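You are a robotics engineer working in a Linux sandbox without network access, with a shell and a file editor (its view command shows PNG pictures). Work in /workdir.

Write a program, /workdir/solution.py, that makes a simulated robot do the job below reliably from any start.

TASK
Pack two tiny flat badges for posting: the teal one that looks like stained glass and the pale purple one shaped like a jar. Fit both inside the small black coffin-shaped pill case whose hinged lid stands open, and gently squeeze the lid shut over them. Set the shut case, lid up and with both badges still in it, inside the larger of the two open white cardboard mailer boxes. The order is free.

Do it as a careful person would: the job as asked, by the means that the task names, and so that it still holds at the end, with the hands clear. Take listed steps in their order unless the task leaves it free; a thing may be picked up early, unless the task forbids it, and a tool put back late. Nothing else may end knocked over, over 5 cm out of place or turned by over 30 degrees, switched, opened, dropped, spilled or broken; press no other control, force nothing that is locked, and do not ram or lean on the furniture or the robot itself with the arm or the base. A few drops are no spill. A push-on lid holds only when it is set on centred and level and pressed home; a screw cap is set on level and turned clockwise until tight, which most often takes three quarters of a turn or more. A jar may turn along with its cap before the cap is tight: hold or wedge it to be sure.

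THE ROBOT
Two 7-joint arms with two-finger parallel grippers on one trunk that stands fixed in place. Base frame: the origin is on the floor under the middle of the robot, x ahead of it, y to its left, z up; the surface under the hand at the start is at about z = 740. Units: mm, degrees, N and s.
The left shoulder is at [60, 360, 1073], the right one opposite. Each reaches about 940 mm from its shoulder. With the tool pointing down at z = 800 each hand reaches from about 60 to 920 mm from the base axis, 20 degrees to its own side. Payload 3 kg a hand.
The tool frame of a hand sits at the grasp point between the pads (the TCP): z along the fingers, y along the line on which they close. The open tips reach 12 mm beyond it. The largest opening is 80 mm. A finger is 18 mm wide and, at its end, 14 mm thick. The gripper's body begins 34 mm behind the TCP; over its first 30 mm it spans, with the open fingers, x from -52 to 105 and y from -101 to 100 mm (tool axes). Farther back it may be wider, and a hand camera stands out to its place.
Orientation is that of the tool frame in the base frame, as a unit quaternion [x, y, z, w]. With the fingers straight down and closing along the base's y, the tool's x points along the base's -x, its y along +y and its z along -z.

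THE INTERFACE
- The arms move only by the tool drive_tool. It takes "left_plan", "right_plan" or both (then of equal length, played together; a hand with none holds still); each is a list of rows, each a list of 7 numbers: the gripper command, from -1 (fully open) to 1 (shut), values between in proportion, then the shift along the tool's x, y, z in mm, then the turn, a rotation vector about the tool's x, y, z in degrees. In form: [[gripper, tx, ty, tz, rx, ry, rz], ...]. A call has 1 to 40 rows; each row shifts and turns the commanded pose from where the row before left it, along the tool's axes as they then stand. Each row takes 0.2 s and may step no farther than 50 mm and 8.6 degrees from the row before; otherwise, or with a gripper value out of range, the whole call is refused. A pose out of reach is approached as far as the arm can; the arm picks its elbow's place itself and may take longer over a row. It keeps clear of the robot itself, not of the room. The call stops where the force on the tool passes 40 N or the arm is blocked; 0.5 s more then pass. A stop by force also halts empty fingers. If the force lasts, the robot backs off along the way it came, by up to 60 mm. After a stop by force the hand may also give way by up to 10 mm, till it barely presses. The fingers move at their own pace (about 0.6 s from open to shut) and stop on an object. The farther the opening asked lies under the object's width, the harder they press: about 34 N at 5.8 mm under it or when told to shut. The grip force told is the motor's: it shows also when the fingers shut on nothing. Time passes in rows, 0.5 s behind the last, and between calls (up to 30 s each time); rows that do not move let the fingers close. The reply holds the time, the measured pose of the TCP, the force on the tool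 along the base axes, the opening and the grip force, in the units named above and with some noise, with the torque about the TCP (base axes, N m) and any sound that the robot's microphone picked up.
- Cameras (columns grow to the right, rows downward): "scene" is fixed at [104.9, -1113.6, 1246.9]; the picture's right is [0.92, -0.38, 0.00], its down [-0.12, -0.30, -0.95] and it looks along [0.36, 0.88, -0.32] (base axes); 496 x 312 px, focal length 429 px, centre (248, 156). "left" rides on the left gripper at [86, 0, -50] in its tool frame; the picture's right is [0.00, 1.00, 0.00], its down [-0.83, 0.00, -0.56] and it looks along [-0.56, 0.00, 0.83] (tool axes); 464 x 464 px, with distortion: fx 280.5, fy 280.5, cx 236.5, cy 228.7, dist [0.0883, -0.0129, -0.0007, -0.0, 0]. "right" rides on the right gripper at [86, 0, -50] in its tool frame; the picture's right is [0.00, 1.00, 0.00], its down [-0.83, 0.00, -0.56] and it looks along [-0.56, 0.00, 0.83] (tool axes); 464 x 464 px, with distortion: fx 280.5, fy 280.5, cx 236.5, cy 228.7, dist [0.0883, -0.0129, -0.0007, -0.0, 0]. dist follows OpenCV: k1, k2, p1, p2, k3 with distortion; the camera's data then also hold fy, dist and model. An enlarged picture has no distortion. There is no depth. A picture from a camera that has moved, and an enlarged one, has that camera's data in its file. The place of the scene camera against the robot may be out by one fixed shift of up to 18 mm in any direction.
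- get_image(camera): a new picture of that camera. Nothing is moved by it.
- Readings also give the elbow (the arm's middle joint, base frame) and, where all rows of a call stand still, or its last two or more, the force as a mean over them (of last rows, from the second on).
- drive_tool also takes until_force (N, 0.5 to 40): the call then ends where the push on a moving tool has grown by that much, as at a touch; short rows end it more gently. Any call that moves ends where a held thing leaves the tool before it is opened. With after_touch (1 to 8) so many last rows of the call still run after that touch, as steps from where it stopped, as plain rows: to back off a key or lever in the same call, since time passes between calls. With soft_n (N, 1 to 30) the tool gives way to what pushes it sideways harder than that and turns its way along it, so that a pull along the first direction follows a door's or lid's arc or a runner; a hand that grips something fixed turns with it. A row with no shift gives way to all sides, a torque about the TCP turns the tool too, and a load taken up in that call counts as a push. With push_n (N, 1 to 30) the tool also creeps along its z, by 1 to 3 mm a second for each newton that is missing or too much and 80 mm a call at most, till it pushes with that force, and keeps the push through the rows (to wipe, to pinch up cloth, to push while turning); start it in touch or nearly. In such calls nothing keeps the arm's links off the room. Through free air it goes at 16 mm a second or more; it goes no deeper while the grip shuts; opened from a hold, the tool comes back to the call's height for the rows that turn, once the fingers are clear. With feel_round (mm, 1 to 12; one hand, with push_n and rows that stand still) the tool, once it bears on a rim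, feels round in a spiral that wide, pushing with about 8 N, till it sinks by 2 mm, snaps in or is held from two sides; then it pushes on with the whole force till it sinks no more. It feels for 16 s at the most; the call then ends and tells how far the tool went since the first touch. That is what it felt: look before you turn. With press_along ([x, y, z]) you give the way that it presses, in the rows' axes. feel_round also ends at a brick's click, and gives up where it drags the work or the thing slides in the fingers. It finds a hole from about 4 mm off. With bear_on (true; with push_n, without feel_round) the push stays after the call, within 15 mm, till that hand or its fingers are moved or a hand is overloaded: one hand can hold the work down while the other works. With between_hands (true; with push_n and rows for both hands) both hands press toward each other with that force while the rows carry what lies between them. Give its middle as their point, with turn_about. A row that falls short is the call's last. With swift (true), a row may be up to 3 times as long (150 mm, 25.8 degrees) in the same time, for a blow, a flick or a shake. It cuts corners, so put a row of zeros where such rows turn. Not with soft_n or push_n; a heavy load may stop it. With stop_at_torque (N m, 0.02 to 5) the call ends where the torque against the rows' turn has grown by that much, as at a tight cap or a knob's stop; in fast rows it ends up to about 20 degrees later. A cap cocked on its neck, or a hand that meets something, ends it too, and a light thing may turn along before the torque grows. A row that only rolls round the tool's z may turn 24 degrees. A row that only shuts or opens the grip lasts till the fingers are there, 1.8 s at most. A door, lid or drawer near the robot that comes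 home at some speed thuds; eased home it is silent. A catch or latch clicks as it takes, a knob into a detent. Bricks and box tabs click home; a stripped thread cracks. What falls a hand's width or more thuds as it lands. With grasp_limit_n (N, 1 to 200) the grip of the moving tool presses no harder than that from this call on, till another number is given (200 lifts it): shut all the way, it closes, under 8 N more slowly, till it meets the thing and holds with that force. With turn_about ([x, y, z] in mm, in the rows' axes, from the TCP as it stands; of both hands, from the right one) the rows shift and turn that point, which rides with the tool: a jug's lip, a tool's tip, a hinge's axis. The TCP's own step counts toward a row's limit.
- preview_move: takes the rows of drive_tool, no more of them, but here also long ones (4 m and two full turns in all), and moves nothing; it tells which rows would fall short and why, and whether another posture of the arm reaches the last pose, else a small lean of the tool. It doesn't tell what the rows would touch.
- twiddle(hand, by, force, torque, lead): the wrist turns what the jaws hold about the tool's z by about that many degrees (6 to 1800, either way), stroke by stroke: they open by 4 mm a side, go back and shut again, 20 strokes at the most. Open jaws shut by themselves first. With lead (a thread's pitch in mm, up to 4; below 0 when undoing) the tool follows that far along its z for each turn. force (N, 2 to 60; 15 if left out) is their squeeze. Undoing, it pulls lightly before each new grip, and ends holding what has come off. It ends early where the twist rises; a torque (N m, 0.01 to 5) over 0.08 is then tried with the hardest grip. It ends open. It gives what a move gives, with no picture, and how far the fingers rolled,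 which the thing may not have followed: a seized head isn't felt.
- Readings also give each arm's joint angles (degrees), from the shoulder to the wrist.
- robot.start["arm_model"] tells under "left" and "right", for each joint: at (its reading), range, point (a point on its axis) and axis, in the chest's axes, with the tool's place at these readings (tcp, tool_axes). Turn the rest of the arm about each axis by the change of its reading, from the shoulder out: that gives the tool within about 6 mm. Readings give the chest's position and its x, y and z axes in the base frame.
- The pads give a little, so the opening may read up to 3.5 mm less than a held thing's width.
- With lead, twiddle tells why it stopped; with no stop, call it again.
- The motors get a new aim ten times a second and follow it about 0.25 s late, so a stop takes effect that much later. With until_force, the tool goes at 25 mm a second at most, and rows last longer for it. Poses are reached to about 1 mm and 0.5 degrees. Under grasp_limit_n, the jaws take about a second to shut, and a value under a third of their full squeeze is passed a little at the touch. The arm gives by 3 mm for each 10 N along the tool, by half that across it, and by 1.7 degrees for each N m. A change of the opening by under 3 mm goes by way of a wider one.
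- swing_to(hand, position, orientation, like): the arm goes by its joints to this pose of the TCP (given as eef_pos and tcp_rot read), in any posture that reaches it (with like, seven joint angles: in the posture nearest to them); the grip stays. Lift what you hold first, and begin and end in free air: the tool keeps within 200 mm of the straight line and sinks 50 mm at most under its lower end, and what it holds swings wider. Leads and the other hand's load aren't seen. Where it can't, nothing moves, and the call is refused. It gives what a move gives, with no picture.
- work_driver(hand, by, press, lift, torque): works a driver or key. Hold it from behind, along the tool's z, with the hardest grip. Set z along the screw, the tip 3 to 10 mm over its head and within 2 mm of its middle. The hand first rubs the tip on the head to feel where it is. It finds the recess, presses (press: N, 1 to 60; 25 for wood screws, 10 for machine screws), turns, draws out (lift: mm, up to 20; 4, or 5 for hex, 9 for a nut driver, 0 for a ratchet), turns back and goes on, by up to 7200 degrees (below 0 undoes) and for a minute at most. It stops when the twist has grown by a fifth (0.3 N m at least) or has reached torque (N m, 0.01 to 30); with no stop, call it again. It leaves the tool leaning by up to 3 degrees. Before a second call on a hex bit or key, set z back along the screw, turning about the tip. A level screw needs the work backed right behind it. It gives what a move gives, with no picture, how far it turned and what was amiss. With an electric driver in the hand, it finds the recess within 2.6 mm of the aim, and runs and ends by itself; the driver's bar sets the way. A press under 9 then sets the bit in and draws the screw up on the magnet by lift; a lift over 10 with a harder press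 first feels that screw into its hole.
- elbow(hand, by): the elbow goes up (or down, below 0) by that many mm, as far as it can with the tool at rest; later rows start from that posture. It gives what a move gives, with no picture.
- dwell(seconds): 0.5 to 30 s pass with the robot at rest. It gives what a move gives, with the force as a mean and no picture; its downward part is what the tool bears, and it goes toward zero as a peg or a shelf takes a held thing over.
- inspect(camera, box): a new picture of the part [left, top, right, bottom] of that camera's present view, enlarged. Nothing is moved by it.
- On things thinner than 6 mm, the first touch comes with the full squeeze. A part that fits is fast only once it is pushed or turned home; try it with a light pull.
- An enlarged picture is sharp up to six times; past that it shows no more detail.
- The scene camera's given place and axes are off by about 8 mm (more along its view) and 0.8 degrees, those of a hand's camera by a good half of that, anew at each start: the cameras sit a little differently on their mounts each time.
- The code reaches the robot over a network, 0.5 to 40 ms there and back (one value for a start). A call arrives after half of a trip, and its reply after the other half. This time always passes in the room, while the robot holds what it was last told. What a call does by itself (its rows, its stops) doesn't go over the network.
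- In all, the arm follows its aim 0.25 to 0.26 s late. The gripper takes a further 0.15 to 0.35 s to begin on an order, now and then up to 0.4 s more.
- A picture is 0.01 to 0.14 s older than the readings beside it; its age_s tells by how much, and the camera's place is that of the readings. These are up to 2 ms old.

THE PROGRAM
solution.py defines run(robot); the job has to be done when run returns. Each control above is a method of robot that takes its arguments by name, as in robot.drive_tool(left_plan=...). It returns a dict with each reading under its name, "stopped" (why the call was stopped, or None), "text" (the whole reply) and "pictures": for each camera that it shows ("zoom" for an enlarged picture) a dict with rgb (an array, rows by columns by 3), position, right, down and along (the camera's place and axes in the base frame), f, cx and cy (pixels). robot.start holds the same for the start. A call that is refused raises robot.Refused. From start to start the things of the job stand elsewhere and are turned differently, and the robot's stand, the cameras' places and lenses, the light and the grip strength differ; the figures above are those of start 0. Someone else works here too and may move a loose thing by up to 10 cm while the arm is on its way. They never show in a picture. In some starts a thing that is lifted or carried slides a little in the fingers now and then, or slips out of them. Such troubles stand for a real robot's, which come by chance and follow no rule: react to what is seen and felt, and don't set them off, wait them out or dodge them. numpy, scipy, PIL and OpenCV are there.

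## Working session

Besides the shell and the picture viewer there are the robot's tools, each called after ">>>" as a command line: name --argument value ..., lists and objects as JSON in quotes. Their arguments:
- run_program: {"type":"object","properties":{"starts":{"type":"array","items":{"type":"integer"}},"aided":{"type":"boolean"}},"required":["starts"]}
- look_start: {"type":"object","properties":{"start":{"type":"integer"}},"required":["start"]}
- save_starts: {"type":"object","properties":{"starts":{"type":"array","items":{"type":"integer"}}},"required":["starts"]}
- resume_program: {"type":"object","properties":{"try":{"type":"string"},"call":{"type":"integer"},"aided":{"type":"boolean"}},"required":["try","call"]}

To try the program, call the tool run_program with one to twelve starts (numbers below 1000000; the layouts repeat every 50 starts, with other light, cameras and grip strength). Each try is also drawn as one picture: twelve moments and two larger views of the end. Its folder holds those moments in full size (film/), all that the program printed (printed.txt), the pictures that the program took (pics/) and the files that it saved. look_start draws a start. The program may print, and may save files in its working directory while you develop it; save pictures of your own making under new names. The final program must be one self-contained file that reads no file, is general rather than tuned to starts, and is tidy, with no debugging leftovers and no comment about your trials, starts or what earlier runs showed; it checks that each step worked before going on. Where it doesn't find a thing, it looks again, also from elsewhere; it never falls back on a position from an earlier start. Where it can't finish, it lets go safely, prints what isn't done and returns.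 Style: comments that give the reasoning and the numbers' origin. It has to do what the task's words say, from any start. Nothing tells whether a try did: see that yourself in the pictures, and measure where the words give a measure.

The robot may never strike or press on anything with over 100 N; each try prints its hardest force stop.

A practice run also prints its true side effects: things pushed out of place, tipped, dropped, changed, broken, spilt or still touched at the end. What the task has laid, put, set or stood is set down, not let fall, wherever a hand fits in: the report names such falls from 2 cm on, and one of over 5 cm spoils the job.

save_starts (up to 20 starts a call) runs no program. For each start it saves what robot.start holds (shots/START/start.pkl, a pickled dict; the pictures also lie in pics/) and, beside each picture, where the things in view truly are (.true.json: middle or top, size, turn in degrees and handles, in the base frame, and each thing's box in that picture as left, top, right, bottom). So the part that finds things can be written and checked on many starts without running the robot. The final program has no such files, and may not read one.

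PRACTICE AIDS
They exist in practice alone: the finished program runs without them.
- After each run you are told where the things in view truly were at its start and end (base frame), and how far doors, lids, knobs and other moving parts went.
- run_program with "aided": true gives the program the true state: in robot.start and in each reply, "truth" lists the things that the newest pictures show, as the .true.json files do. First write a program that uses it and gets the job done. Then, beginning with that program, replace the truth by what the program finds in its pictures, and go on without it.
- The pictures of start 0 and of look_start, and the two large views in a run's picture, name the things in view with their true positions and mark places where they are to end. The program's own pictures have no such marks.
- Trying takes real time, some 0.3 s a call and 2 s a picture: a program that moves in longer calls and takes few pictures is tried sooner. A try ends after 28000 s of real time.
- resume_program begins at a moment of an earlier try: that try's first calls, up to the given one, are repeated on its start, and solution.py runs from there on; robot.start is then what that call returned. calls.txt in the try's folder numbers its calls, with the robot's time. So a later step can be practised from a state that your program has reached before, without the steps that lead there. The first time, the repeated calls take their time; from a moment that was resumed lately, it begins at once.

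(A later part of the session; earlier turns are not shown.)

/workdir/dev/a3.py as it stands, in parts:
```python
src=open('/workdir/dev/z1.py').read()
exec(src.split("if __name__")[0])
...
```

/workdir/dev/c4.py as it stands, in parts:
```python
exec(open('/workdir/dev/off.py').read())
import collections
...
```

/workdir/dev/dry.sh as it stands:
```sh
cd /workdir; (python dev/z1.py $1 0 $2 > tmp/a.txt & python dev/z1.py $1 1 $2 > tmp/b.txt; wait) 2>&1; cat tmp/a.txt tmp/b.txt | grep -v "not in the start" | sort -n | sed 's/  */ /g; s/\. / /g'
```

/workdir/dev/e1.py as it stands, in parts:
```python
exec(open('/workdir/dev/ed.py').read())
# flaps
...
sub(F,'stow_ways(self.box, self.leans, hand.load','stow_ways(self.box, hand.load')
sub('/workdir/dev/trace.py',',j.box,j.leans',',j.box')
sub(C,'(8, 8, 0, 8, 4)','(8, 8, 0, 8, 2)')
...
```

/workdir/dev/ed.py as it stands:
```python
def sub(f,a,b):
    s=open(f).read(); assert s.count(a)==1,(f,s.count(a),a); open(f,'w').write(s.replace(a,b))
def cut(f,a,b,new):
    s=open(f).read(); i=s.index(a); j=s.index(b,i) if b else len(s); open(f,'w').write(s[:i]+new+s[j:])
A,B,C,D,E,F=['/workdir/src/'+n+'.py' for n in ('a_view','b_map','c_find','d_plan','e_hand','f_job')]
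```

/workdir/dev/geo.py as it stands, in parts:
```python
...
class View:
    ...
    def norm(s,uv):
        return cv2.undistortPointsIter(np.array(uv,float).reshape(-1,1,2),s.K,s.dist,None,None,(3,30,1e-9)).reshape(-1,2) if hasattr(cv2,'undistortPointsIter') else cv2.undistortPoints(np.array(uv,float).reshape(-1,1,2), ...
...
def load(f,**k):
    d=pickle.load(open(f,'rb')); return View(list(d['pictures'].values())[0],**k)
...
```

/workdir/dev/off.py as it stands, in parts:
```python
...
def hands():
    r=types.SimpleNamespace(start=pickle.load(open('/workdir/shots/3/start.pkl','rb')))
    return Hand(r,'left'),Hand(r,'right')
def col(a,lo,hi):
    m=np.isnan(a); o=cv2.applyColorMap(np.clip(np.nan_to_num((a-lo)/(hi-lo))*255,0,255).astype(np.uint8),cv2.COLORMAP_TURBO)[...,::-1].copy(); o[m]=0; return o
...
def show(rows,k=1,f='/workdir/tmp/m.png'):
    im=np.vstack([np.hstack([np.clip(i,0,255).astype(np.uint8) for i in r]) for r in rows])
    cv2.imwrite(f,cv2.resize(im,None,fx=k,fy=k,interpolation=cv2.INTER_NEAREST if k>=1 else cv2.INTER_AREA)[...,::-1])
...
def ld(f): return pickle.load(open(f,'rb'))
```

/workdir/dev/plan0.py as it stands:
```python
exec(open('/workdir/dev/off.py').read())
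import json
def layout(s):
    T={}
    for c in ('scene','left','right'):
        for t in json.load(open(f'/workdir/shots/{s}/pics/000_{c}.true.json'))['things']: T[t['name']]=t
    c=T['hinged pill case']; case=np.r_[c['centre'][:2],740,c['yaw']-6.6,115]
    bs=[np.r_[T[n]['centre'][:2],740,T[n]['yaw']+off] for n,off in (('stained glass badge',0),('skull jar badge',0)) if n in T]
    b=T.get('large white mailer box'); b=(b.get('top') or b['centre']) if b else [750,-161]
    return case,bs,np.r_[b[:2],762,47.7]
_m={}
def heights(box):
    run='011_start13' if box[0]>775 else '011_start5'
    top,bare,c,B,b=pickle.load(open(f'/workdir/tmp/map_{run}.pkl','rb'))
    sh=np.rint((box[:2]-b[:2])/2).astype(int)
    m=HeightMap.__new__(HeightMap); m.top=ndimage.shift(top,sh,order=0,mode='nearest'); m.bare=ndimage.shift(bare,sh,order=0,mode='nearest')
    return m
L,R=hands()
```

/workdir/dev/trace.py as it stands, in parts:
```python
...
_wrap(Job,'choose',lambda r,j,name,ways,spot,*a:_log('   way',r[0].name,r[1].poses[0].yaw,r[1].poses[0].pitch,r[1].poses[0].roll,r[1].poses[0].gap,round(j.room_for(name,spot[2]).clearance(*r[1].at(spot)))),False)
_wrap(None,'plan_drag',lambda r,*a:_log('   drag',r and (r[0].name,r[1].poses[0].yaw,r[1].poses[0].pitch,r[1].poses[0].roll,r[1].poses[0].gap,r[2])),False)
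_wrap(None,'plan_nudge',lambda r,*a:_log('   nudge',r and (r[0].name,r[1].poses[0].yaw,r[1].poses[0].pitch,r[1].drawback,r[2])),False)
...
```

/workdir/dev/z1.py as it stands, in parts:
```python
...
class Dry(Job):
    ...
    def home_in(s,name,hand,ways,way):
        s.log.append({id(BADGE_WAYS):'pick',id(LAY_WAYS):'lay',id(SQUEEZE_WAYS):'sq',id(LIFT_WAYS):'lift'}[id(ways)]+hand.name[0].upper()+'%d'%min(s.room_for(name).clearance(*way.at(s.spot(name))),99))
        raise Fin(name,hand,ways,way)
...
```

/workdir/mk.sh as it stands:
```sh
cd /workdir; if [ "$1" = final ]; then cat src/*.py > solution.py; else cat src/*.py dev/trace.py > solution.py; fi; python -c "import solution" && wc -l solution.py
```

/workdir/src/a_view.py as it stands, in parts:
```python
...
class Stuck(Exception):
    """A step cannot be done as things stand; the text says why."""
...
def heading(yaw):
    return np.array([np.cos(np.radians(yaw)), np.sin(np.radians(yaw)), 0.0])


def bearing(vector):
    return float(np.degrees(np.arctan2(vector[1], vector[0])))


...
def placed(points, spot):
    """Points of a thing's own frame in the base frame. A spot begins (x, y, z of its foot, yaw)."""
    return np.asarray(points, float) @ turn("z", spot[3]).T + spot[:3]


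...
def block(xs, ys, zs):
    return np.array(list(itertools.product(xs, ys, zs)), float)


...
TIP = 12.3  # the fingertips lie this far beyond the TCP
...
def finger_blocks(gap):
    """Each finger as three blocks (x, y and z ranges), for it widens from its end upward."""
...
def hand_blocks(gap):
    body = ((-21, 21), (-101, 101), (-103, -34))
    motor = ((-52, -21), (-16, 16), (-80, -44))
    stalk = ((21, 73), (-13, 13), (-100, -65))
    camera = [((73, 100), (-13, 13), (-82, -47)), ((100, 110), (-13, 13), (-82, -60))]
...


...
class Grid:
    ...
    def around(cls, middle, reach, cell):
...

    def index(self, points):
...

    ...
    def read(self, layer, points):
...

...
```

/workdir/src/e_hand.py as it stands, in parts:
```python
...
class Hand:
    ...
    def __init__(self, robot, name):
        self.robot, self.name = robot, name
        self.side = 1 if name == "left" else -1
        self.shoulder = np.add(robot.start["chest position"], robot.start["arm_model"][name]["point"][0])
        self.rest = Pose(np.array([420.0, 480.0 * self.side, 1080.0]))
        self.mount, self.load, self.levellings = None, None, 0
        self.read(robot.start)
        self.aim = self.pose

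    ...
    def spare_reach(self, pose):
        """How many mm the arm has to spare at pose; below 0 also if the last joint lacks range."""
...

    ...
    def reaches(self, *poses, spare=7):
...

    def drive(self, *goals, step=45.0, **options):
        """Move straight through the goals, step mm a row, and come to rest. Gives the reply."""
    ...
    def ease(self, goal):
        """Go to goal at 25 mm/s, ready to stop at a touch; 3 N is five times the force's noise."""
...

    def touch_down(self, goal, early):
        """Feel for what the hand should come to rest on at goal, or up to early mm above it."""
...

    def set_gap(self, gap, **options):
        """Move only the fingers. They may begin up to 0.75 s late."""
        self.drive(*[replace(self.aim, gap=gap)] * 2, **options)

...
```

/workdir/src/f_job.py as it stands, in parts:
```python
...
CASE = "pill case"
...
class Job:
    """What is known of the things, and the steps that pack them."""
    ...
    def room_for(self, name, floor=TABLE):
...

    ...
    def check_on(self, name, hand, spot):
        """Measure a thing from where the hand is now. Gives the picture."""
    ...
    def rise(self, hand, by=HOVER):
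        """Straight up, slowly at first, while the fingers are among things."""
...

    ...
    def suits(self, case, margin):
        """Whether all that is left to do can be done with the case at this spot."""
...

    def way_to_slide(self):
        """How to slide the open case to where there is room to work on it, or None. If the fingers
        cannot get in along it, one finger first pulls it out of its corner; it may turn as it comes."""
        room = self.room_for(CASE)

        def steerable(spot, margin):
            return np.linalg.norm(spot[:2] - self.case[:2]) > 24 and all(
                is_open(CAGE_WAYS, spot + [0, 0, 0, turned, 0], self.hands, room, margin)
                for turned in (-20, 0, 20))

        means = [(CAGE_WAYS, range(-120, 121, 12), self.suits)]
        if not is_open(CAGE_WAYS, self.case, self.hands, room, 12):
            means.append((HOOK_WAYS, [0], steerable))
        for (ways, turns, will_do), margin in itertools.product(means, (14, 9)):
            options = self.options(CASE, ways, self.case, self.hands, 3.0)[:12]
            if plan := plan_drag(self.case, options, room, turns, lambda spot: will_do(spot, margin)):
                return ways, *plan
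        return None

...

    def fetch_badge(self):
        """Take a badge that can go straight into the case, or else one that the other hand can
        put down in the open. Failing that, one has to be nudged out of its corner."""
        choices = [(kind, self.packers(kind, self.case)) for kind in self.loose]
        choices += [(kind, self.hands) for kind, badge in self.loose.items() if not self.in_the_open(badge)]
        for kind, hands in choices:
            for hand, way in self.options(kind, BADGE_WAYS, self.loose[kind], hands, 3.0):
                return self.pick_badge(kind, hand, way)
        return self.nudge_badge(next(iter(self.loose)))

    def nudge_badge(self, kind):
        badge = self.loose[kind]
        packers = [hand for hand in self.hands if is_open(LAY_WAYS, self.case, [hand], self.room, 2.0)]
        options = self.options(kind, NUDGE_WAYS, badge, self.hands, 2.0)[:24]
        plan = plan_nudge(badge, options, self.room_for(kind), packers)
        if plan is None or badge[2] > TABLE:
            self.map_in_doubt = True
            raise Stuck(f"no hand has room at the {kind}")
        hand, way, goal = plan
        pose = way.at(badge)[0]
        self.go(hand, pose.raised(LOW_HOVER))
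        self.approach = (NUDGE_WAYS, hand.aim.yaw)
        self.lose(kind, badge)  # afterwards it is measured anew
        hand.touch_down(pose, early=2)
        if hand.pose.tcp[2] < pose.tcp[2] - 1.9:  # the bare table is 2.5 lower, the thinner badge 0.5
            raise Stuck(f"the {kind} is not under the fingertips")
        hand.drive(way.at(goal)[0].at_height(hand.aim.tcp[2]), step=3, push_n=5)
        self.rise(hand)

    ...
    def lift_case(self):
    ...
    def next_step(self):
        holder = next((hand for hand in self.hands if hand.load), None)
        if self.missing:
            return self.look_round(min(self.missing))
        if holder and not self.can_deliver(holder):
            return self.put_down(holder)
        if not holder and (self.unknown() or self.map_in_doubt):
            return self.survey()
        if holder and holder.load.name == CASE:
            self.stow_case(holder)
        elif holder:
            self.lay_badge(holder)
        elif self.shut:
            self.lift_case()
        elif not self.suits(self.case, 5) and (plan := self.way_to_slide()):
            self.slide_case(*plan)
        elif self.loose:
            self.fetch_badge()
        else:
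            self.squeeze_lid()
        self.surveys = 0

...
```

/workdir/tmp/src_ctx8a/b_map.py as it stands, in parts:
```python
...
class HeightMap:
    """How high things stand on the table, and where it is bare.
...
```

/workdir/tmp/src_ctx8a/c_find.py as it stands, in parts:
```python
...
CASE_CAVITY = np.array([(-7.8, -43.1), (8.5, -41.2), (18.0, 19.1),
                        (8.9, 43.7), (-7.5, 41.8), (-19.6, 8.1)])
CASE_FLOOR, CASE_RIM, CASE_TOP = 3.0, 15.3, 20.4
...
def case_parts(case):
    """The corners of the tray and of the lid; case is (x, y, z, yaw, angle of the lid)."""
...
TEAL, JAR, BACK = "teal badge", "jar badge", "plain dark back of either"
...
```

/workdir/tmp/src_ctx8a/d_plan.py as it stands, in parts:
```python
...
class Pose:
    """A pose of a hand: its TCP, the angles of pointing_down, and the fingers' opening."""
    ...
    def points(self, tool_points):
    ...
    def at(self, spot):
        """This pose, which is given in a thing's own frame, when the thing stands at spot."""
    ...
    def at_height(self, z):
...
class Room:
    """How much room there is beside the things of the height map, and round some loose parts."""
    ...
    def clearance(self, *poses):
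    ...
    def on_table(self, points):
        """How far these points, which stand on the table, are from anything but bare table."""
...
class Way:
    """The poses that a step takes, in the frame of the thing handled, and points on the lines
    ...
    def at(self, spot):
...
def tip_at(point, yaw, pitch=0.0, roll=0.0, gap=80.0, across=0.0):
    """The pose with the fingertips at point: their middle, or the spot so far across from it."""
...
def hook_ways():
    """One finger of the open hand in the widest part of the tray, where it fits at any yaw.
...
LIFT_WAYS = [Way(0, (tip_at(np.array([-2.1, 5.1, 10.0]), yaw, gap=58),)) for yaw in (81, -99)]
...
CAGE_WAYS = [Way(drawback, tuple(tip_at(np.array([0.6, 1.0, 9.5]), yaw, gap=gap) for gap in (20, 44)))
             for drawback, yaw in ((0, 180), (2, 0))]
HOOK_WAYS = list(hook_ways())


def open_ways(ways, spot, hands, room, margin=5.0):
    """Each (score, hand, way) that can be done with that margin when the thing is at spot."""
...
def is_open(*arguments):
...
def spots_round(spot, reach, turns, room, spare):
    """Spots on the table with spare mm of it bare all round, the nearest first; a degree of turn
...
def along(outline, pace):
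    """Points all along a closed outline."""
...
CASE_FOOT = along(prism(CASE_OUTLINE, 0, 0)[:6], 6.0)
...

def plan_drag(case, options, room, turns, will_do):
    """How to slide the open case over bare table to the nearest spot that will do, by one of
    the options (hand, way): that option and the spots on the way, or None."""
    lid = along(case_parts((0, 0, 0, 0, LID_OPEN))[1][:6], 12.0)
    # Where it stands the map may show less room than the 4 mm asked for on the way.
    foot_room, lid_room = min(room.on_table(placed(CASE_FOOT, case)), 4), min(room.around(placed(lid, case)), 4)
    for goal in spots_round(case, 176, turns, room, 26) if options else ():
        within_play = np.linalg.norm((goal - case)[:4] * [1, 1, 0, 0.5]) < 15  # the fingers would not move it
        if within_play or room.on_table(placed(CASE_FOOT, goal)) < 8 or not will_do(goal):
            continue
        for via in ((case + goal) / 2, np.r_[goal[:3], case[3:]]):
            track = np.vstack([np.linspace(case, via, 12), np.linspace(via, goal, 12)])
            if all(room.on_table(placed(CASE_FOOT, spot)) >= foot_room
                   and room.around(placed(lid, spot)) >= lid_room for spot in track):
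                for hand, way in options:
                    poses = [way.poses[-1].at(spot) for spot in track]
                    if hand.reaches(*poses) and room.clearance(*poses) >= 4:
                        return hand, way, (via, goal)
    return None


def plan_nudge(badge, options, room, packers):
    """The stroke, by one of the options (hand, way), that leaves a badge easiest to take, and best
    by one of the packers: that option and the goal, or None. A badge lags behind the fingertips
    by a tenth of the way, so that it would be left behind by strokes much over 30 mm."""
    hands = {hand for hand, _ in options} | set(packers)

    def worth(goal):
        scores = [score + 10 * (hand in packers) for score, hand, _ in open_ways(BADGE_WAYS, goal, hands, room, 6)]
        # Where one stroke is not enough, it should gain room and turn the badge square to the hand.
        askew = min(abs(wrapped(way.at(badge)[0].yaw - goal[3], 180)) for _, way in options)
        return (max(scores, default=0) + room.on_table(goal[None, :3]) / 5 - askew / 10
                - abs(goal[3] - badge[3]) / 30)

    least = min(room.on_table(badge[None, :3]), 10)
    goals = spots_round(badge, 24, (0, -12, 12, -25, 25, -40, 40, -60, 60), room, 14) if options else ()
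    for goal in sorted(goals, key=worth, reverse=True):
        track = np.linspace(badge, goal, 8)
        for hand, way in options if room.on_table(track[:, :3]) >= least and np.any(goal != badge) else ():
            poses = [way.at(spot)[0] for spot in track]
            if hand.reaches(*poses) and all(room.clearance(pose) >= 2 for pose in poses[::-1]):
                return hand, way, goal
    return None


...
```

```bash
cd /workdir; cat > dev/c5.py <<'E'
exec(open('/workdir/dev/off.py').read())
row=[]
for run,case,ways in (('028_start175',np.array([610.4,98.2,740,117.7,0]),LIFT_WAYS),('028_start179',np.array([602.8,108.8,740,248.9,115]),CAGE_WAYS)):
    top,bare=ld(sorted(glob.glob(f'runs/{run}/*_map.pkl'))[0])
    h=types.SimpleNamespace(top=top,bare=bare,grid=HeightMap.grid,levels=HeightMap.levels); room=Room(h)
    im=col(top,735,880); im[bare]=90; k=3
    im=cv2.resize(im,None,fx=k,fy=k,interpolation=cv2.INTER_NEAREST)
    def poly(p,c): cv2.polylines(im,[cv2.convexHull(np.rint((h.grid.index(p)[:,::-1]+.5)*k).astype(np.int32))],True,c,1)
    for p in case_parts(case): poly(p,(255,255,255))
    for w,c in zip(ways,((255,0,255),(0,0,0))):
        pose=w.at(case)[0]; print(run,pose.yaw,room.clearance(pose),[hh.spare_reach(pose) for hh in hands()])
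        for b in hand_blocks(pose.gap): poly(pose.points(block(*b)),c)
    i,j=(h.grid.index(case[:2])*k).astype(int)
    row.append(im[i-330:i+330,j-330:j+330][::-1,::-1])
show([row])
E
python dev/c5.py; cat dev/z1.py
```

```text
028_start175 198.7 0.0 [np.float64(188.53983637281624), np.float64(87.61314584463207)]
028_start175 18.700000000000003 0.0 [np.float64(188.539836372816), np.float64(87.61314584463184)]
028_start179 428.9 0.0 [np.float64(197.25305191606026), np.float64(81.19208255427725)]
028_start179 248.9 0.0 [np.float64(197.25305191606014), -100.0]
# kinematic dry run of the decision loop on shifted real maps
exec(open('/workdir/dev/plan0.py').read())
MAPS=sorted(glob.glob('/workdir/tmp/sv_*.pkl'))
def themap(box,rng):
    c=[ld(f) for f in MAPS]; d=np.array([np.abs(x[4][0]-box[0])+.3*np.abs(x[4][1]-box[1])+rng.random()*20 for x in c]); top,bare,_,_,b=c[d.argmin()]
    sh=np.rint((box[:2]-b[:2])/2).astype(int)
    m=HeightMap.__new__(HeightMap); m.top=ndimage.shift(top,sh,order=0,mode='nearest'); m.bare=ndimage.shift(bare,sh,order=0,mode='nearest'); return m
class Dry(Job):
    def __init__(s,case,bs,box,m,rng):
        super().__init__(types.SimpleNamespace(start=ld('/workdir/shots/3/start.pkl')))
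        s.case,s.box,s.room,s.rng,s.log=case,box,Room(m),rng,[]; s.loose=dict(zip((TEAL,JAR),bs))
    def survey(s): s.surveys+=1; s.map_in_doubt=False; s.log.append('survey')
    def slide_case(s,ways,hand,way,track):
        g=track[-1].copy(); d=g[:2]-s.case[:2]; n=np.linalg.norm(d)
        if ways is HOOK_WAYS: g[:2]-=d/n*min(n,12)+s.rng.normal(0,3,2); g[3]+=s.rng.normal(0,min(n/2,18))
        else: g[:2]+=s.rng.normal(0,2,2); g[3]+=s.rng.normal(0,1.5)
        s.log.append(f"{'hook' if ways is HOOK_WAYS else 'cage'}{n:.0f}"); s.case=g
    def home_in(s,name,hand,ways,way):
        s.log.append({id(BADGE_WAYS):'pick',id(LAY_WAYS):'lay',id(SQUEEZE_WAYS):'sq',id(LIFT_WAYS):'lift'}[id(ways)]+hand.name[0].upper()+'%d'%min(s.room_for(name).clearance(*way.at(s.spot(name))),99))
        raise Fin(name,hand,ways,way)
    def nudge_badge(s,kind):
        b=s.loose[kind]; packers=[h for h in s.hands if is_open(LAY_WAYS,s.case,[h],s.room,2.0)]
        plan=plan_nudge(b,s.options(kind,NUDGE_WAYS,b,s.hands,2.0)[:24],s.room_for(kind),packers)
        if plan is None: s.map_in_doubt=True; raise Stuck('no nudge@%d,%d d%d'%(b[0],b[1],s.room.on_table(b[None,:3])))
        g=plan[2]; s.log.append(f"NUDGE{plan[0].name[0].upper()}{np.linalg.norm((g-b)[:2]):.0f}/{g[3]-b[3]:.0f}"); n=b+0.88*(g-b); n[:2]+=s.rng.normal(0,1.5,2); s.loose[kind]=n
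    def go(s,hand,pose):
        s.log.append('PUT'); raise Fin('put',hand,pose,None)
class Fin(Exception): pass
def dry(j):
    for _ in range(22):
        try: j.next_step()
        except Stuck as e: j.log.append('!'+str(e)[-20:])
        except Fin as f:
            name,hand,ways,way=f.args
            if name=='put':
                l=hand.load; p=l.way.poses[0]; yaw=ways.yaw-p.yaw; xy=(ways.tcp-turn('z',yaw)@p.tcp)[:2]
                j.note(l.name,np.r_[xy,740,yaw,l.origin[4:]]); hand.load=None
            elif ways is LAY_WAYS: del j.loose[hand.load.name]; hand.load=None
            elif ways is SQUEEZE_WAYS: j.shut=True; j.case[4]=0
            elif ways is LIFT_WAYS:
                if hand is j.right: return True
                hand.load=Load(CASE,way,j.case,None,0,None); j.case=None
            else:
                direct=hand in j.packers(name,j.case) and ways is BADGE_WAYS
                hand.load=Load(name,way,j.loose[name],None,0,None,not direct); j.loose[name]=None
        if j.surveys>1: return False
    return False
def moved(spot,foot,room,rng):
    for _ in range(300):
        s=spot.copy(); s[:2]+=heading(rng.uniform(0,360))[:2]*rng.uniform(50,100); s[3]+=rng.uniform(-30,30)
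        if room.on_table(placed(foot,s))>8: return s
    return spot
if __name__=='__main__':
  mode,part=sys.argv[1],int(sys.argv[2]); seed=int(sys.argv[3]) if len(sys.argv)>3 else 0
  for s in range(part,40,2):
    rng=np.random.default_rng(s+100*seed); case,bs,box=layout(s)
    if len(bs)<2: print(s,'badge not in the start pictures'); bs=(bs+[np.array([box[0]-340,box[1]-20,740,0.])])[:2]
    m=themap(box,rng); j=Dry(case,bs,box,m,rng)
    if mode=='case': j.case=moved(case,np.vstack([CASE_FOOT,along(case_parts((0,0,0,0,115))[1][:6],8)*[1,1,0]]),j.room_for(CASE),rng)
    if mode=='badge':
        for k in j.loose: j.loose[k]=moved(j.loose[k],along(block((-12,12),(-9,9),[0]),6),j.room_for(k),rng)
    if mode=='corner':
        for k in j.loose:
            r=j.room_for(k); c=np.argwhere((r.table>11)&(r.table<30)); c=r.grid.point(c)
            c=c[(c[:,0]<box[0]-90)&(c[:,1]>box[1]-250)&(c[:,1]<box[1]+300)]
            for _ in range(99):
                b=np.r_[c[rng.integers(len(c))],740,rng.uniform(0,180)]
                if r.around(b[None,:3]+[0,0,1])>12: break
            j.loose[k]=b
    t=time.time(); c=j.case.round()[[0,1,3]]; ok=dry(j); print(s,'ok' if ok else 'FAIL',c,f'{time.time()-t:.0f}s',*j.log,flush=True)
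```

View /workdir/tmp/m.png

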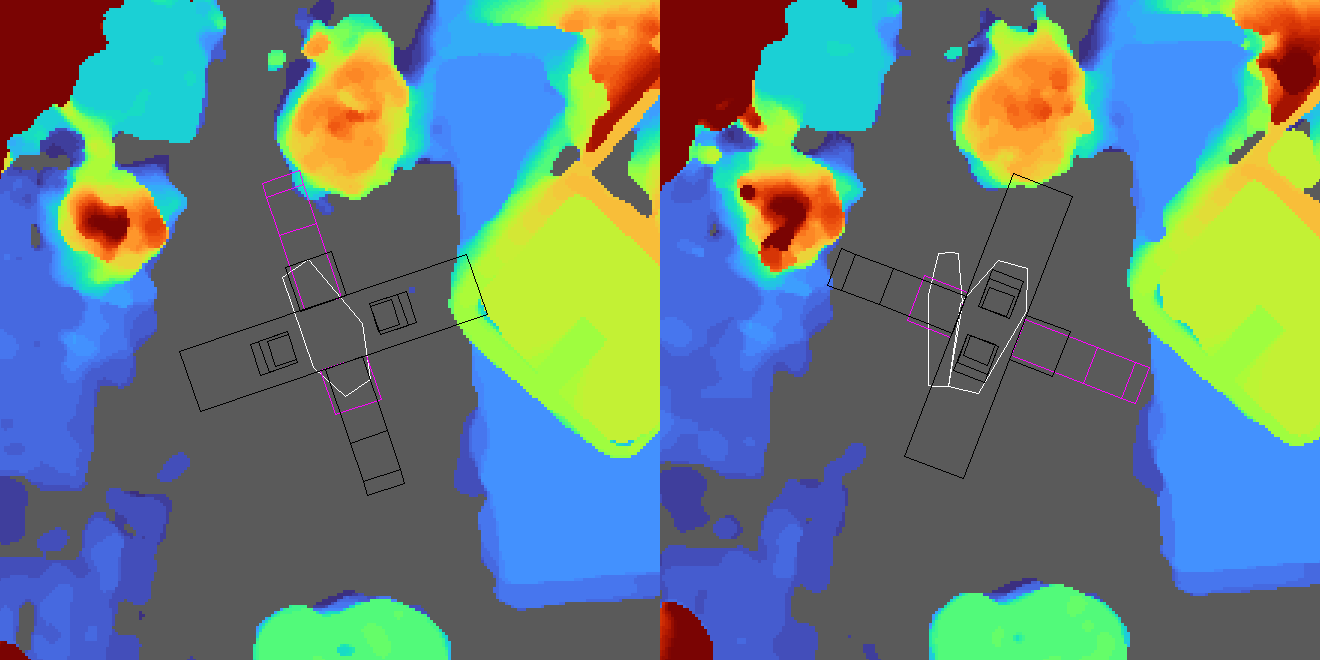

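```bash
cd /workdir; cat > tmp/e.py <<'E'
exec(open('/workdir/dev/ed.py').read())
sub(D,'''HOOK_WAYS = list(hook_ways())
''','''HOOK_WAYS = list(hook_ways())
# The shut fingers on the middle of the shut lid: the pads hold it better than the table does.
PRESS_WAYS = [Way(0, (tip_at(np.array([-1.0, 4.0, CASE_TOP]), yaw, gap=0),)) for yaw in range(0, 360, 15)]
''')
cut(D,'def plan_drag(','def plan_nudge(','''def play(pose, direction):
    """How far the fingertips that stand in the tray at pose go in a direction before they meet its
    wall; both are given in the case's frame."""
    walls = ConvexHull(CASE_CAVITY).equations
    tips = pose.points(np.vstack([block(xs, ys, [TIP]) for xs, ys, _ in finger_blocks(pose.gap)[::3]]))
    gaps = -(tips[tips[:, 2] < CASE_RIM, :2] @ walls[:, :2].T + walls[:, 2])
    closing = np.maximum(walls[:, :2] @ direction[:2], 1e-6)
    return min((gaps[(gaps > 0).all(axis=1)] / closing).ravel(), default=0.0)


def plan_drag(case, options, room, turns, will_do):
    """How to slide the case over bare table to the nearest spot that will do, by one of the options
    (hand, way): that option, the spots on the way and how far the hand leads them; or None."""
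    lid = along(case_parts((0, 0, 0, 0, case[4]))[1][:6], 12.0)
    # Where it stands the map may show less room than the 4 mm asked for on the way.
    foot_room = min(room.on_table(placed(CASE_FOOT, case)), 4)
    lid_room = min(room.around(placed(lid, case)), 4)
    for goal in spots_round(case, 176, turns, room, 26) if options else ():
        futile = np.linalg.norm((goal - case)[:4] * [1, 1, 0, 0.5]) < 15  # lost in the case's own turning
        if futile or room.on_table(placed(CASE_FOOT, goal)) < 8 or not will_do(goal):
            continue
        course = bearing(goal - case)
        for via in ((case + goal) / 2, np.r_[goal[:3], case[3:]]):
            track = np.vstack([np.linspace(case, via, 12), np.linspace(via, goal, 12)])
            if all(room.on_table(placed(CASE_FOOT, spot)) >= foot_room
                   and room.around(placed(lid, spot)) >= lid_room for spot in track):
                for hand, way in options:
                    lead = np.r_[heading(course), 0, 0] * play(way.poses[-1], heading(course - goal[3]))
                    poses = [way.poses[-1].at(spot) for spot in (case + lead / 2, *track + lead)]
                    if hand.reaches(*poses) and room.clearance(*poses) >= 4:
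                        return hand, way, (via, goal), lead
    return None


''')
cut(F,'    def way_to_slide(self):','    def fetch_badge(self):','''    def cramped(self):
        """Whether the case has to be moved before the work can go on."""
        if self.shut:
            return not is_open(LIFT_WAYS, self.case, self.hands, self.room, 2.0)
        return not self.suits(self.case, 5)

    def way_to_slide(self):
        """How to slide the case to where there is room to work on it, or None. If the fingers cannot
        get in along the open tray, one finger first pulls it out of its corner; it may turn as it comes."""
        room = self.room_for(CASE)

        def steerable(spot, margin):
            return all(is_open(CAGE_WAYS, spot + [0, 0, 0, turned, 0], self.hands, room, margin)
                       for turned in (-20, 0, 20))

        means = [(PRESS_WAYS, [0], self.suits) if self.shut else (CAGE_WAYS, range(-120, 121, 12), self.suits)]
        if not self.shut and not is_open(CAGE_WAYS, self.case, self.hands, room, 12):
            means.append((HOOK_WAYS, [0], steerable))
        for (ways, turns, will_do), margin in itertools.product(means, (14, 9)):
            options = self.options(CASE, ways, self.case, self.hands, 3.0)[:12]
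            if plan := plan_drag(self.case, options, room, turns, lambda spot: will_do(spot, margin)):
                return ways, *plan
        return None

    def slide_case(self, ways, hand, way, track, lead):
        case, _ = self.home_in(CASE, hand, ways, way)
        entry = way.at(case)[0]
        if self.shut:
            hand.touch_down(entry, early=2)
            hand.rub(*[way.at(spot)[0] for spot in track])
        else:
            hand.ease(entry)
            hand.set_gap(way.poses[-1].gap)
            for spot in track:
                hand.ease(way.at(spot + lead)[-1])
                self.case = spot
            hand.set_gap(entry.gap)
        self.rise(hand)
        self.check_on(CASE, hand, track[-1])
        if self.case is not None and np.abs(placed(CASE_FOOT, self.case) - placed(CASE_FOOT, case)).max() < 4:
            raise Stuck("the case did not follow the fingers")

''')
sub(F,'''        hand.drive(way.at(goal)[0].at_height(hand.aim.tcp[2]), step=3, push_n=5)
''','''        hand.rub(way.at(goal)[0])
''')
sub(E,'''    def set_gap(self, gap, **options):
''','''    def rub(self, *goals):
        """Slide what the fingertips rest on, bearing down with 5 N."""
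        self.drive(*[goal.at_height(self.aim.tcp[2]) for goal in goals], step=3, push_n=5)

    def set_gap(self, gap, **options):
''')
sub(F,'''        elif self.shut:
            self.lift_case()
        elif not self.suits(self.case, 5) and (plan := self.way_to_slide()):
            self.slide_case(*plan)
''','''        elif self.cramped() and (plan := self.way_to_slide()):
            self.slide_case(*plan)
        elif self.shut:
            self.lift_case()
''')
sub(E,'''        self.rest = Pose(np.array([420.0, 480.0 * self.side, 1080.0]))
''','''        # The right hand rests farther out: the left one may have to work in front of its shoulder.
        self.rest = Pose(np.array([420.0, 480.0 if name == "left" else -620.0, 1080.0]))
''')
sub('/workdir/dev/z1.py','def slide_case(s,ways,hand,way,track):','def slide_case(s,ways,hand,way,track,lead):')
sub('/workdir/dev/z1.py','g[:2]-=d/n*min(n,12)+s.rng.normal(0,3,2)','g[:2]+=s.rng.normal(0,4,2)')
sub('/workdir/dev/z1.py',"""{n:.0f}"); s.case=g""","""{n:.0f}+{np.linalg.norm(lead):.0f}"); s.case=g""")
sub('/workdir/dev/trace.py','r[1].poses[0].gap,r[2])),False)','r[1].poses[0].gap,r[2][-1],r[3][:2])),False)')
E
python tmp/e.py; sh mk.sh; cat > dev/c6.py <<'E'
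exec(open('/workdir/dev/off.py').read())
for w in (CAGE_WAYS[0],HOOK_WAYS[0],HOOK_WAYS[20],HOOK_WAYS[50],PRESS_WAYS[0]): print([round(play(w.poses[-1],heading(a)),1) for a in range(0,360,30)])
for run,case,shut in (('028_start175',np.array([610.4,98.2,740,117.7,0]),True),('028_start179',np.array([602.8,108.8,740,248.9,115]),False)):
    top,bare=ld(sorted(glob.glob(f'runs/{run}/*_map.pkl'))[0])
    j=Job(types.SimpleNamespace(start=pickle.load(open('/workdir/shots/3/start.pkl','rb'))))
    j.room=Room(types.SimpleNamespace(top=top,bare=bare,grid=HeightMap.grid,levels=HeightMap.levels)); j.case=case; j.shut=shut
    j.loose={} if shut else {TEAL:np.array([343.1,-89.3,740,-12.6]),JAR:np.array([511.1,98.4,740,47.5])}
    t=time.time(); p=j.way_to_slide(); print(j.cramped(),p[1].name,p[2].poses[0],p[3:],time.time()-t)
E
python dev/c6.py; timeout 500 sh dev/dry.sh plain
```

```text
1850 solution.py
[np.float64(1.8), np.float64(1.7), np.float64(2.1), np.float64(2.3), np.float64(1.0), np.float64(0.8), np.float64(0.8), np.float64(1.2), np.float64(1.9), np.float64(5.8), np.float64(3.6), np.float64(2.4)]
[np.float64(7.6), np.float64(9.7), np.float64(13.2), np.float64(18.1), np.float64(8.0), np.float64(6.2), np.float64(6.5), np.float64(8.7), np.float64(12.2), np.float64(37.1), np.float64(12.0), np.float64(8.1)]
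[np.float64(7.3), np.float64(9.3), np.float64(17.0), np.float64(17.7), np.float64(7.8), np.float64(6.1), np.float64(6.4), np.float64(9.3), np.float64(16.3), np.float64(42.5), np.float64(11.5), np.float64(7.8)]
[np.float64(7.6), np.float64(9.7), np.float64(13.3), np.float64(18.3), np.float64(8.1), np.float64(6.3), np.float64(6.6), np.float64(8.8), np.float64(12.3), np.float64(37.3), np.float64(12.0), np.float64(8.1)]
[0.0, 0.0, 0.0, 0.0, 0.0, 0.0, 0.0, 0.0, 0.0, 0.0, 0.0, 0.0]
True right Pose(tcp=array([-1. ,  4. , 32.7]), yaw=15, pitch=0.0, roll=0.0, gap=0) ((array([602.4, 114.2, 740. , 117.7,   0. ]), array([594.4, 130.2, 740. , 117.7,   0. ])), array([-0.,  0.,  0.,  0.,  0.])) 0.03382444381713867
True left Pose(tcp=array([ -1. , -37.3,  21.3]), yaw=0, pitch=0, roll=0, gap=80) ((array([590.8, 112.8, 740. , 248.9, 115. ]), array([578.8, 116.8, 740. , 248.9, 115. ])), array([-35.44,  11.81,   0.  ,   0.  ,   0.  ])) 0.07393217086791992
0 ok [564 122 -6.] 0s cage16+2 pickR16 layR37 pickR66 layR37 sqL11 liftR43
1 ok [541 58 -2.] 0s pickL29 layL37 pickR16 layR37 sqL19 liftR12
2 ok [636 86 173.] 0s pickR30 layR22 pickR26 layR22 sqR30 liftR15
3 ok [628 120 -65.] 5s cage23+1 NUDGER25/60 pickR17 layR11 NUDGER34/-60 pickL25 layL11 sqR18 liftR43
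4 ok [511 116 1.] 0s cage11+2 pickR23 layR31 pickR66 layR31 sqL40 liftR24
5 ok [517 89 -48.] 3s cage16+1 pickL56 layL18 NUDGEL34/25 pickL18 layL18 sqL18 liftR35
6 ok [ 554 178 -101.] 0s pickL29 layL30 pickR15 layR30 sqR8 liftR32
7 ok [718 64 62.] 0s hook45+17 cage23+1 pickR8 layR18 pickR64 layR18 sqL10 liftR16
8 ok [653 181 32.] 0s cage29+1 pickR99 layR23 pickR66 layR23 sqL13 liftR21
9 ok [570 124 -97.] 3s hook34+6 cage24+2 pickR66 layR19 NUDGER24/40 pickR17 layR19 sqR14 liftR24
10 ok [ 602 43 -139.] 5s hook18+15 cage18+1 pickL10 layL18 NUDGEL29/0 pickL20 layL18 sqR12 liftR19
11 ok [610 83 -18.] 0s hook33+8 cage16+1 pickR66 layR21 sqL15 liftR37
12 ok [ 724 143 -146.] 0s hook36+12 cage45+2 pickR28 layR23 pickR15 layR23 sqR20 liftR23
13 ok [746 106 -20.] 0s hook72+7 cage18+1 pickR33 layR33 pickL12 layL33 sqL21 liftR30
14 ok [689 85 129.] 4s hook18+20 pickL38 layL21 NUDGER11/60 pickR17 layR21 sqR23 liftR19
15 ok [661 122 123.] 0s pickR37 layR29 pickR64 layR29 sqR28 liftR19
16 ok [556 71 86.] 0s hook43+11 pickR24 layR6 pickR62 layR6 sqR33 liftR46
17 ok [720 150 -7.] 0s hook51+10 cage16+1 pickR20 layR30 pickR70 layR30 sqL17 liftR30
18 ok [589 94 -10.] 0s pickR20 layR39 pickR62 layR39 sqL17 liftR14
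19 ok [ 608 137 -165.] 0s cage16+2 pickL72 layL20 pickR63 layR20 sqR18 liftR17
20 ok [630 86 4.] 4s hook36+9 pickR82 layR27 NUDGER29/-40 pickR18 layR27 sqL21 liftR34
21 ok [545 153 -26.] 0s cage18+2 pickR14 layR25 pickR45 layR25 sqL33 liftR18
22 ok [ 567 90 -118.] 3s hook29+7 cage16+2 pickR16 layR24 NUDGEL29/60 pickR16 layR24 sqR18 liftR29
23 ok [637 132 73.] 0s cage11+1 pickR64 layR18 sqL12 liftR31
24 ok [607 124 69.] 4s cage0+3 pickR70 layR18 NUDGER29/-60 pickR12 layR24 sqR18 liftR30
25 ok [607 129 122.] 0s pickR59 layR10 pickR66 layR10 sqR45 liftR8
26 ok [ 637 112 -183.] 0s cage18+4 pickL74 layL17 pickR34 layR17 sqR26 liftR17
27 ok [607 193 -62.] 0s hook34+17 cage18+1 pickR42 layR26 pickR66 layR26 sqR14 liftR18
28 ok [ 566 131 -173.] 0s cage8+1 pickR28 layR31 pickR32 layR31 sqR18 liftR18
29 ok [ 612 113 -110.] 0s hook29+18 cage8+2 pickR10 layR14 pickR18 layR14 sqL29 liftR19
30 ok [ 606 107 -132.] 4s cage16+2 pickR16 layR15 NUDGER25/-40 pickL18 layL15 sqR18 liftR20
31 ok [691 169 -18.] 0s hook91+6 cage11+1 pickL75 layL25 pickR6 layR49 sqL17 liftR44
32 ok [553 74 154.] 0s cage25+2 pickR14 layR12 pickR43 layR12 sqR15 liftR41
33 ok [656 173 -47.] 0s cage29+6 pickR39 layR26 pickR64 layR26 sqL17 liftR17
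34 ok [655 47 -13.] 4s hook40+6 cage16+2 pickR24 layR27 NUDGEL34/0 pickL14 layL27 sqL12 liftR30
35 ok [671 107 -39.] 3s cage18+1 pickL34 layL19 NUDGEL34/0 pickR15 layR19 sqL15 liftR26
36 ok [675 152 -19.] 0s hook51+7 cage16+1 pickR10 layR27 pickR35 layR27 sqL21 liftR30
37 ok [ 557 48 -103.] 0s hook36+7 pickR43 layR24 pickL4 layL24 sqR10 liftR28
38 ok [ 631 147 -111.] 0s pickL80 layL29 pickR11 layR29 sqR24 liftR33
39 ok [657 68 99.] 2s pickR38 layR23 NUDGER23/-12 pickR10 layR23 sqR20 liftR30
```

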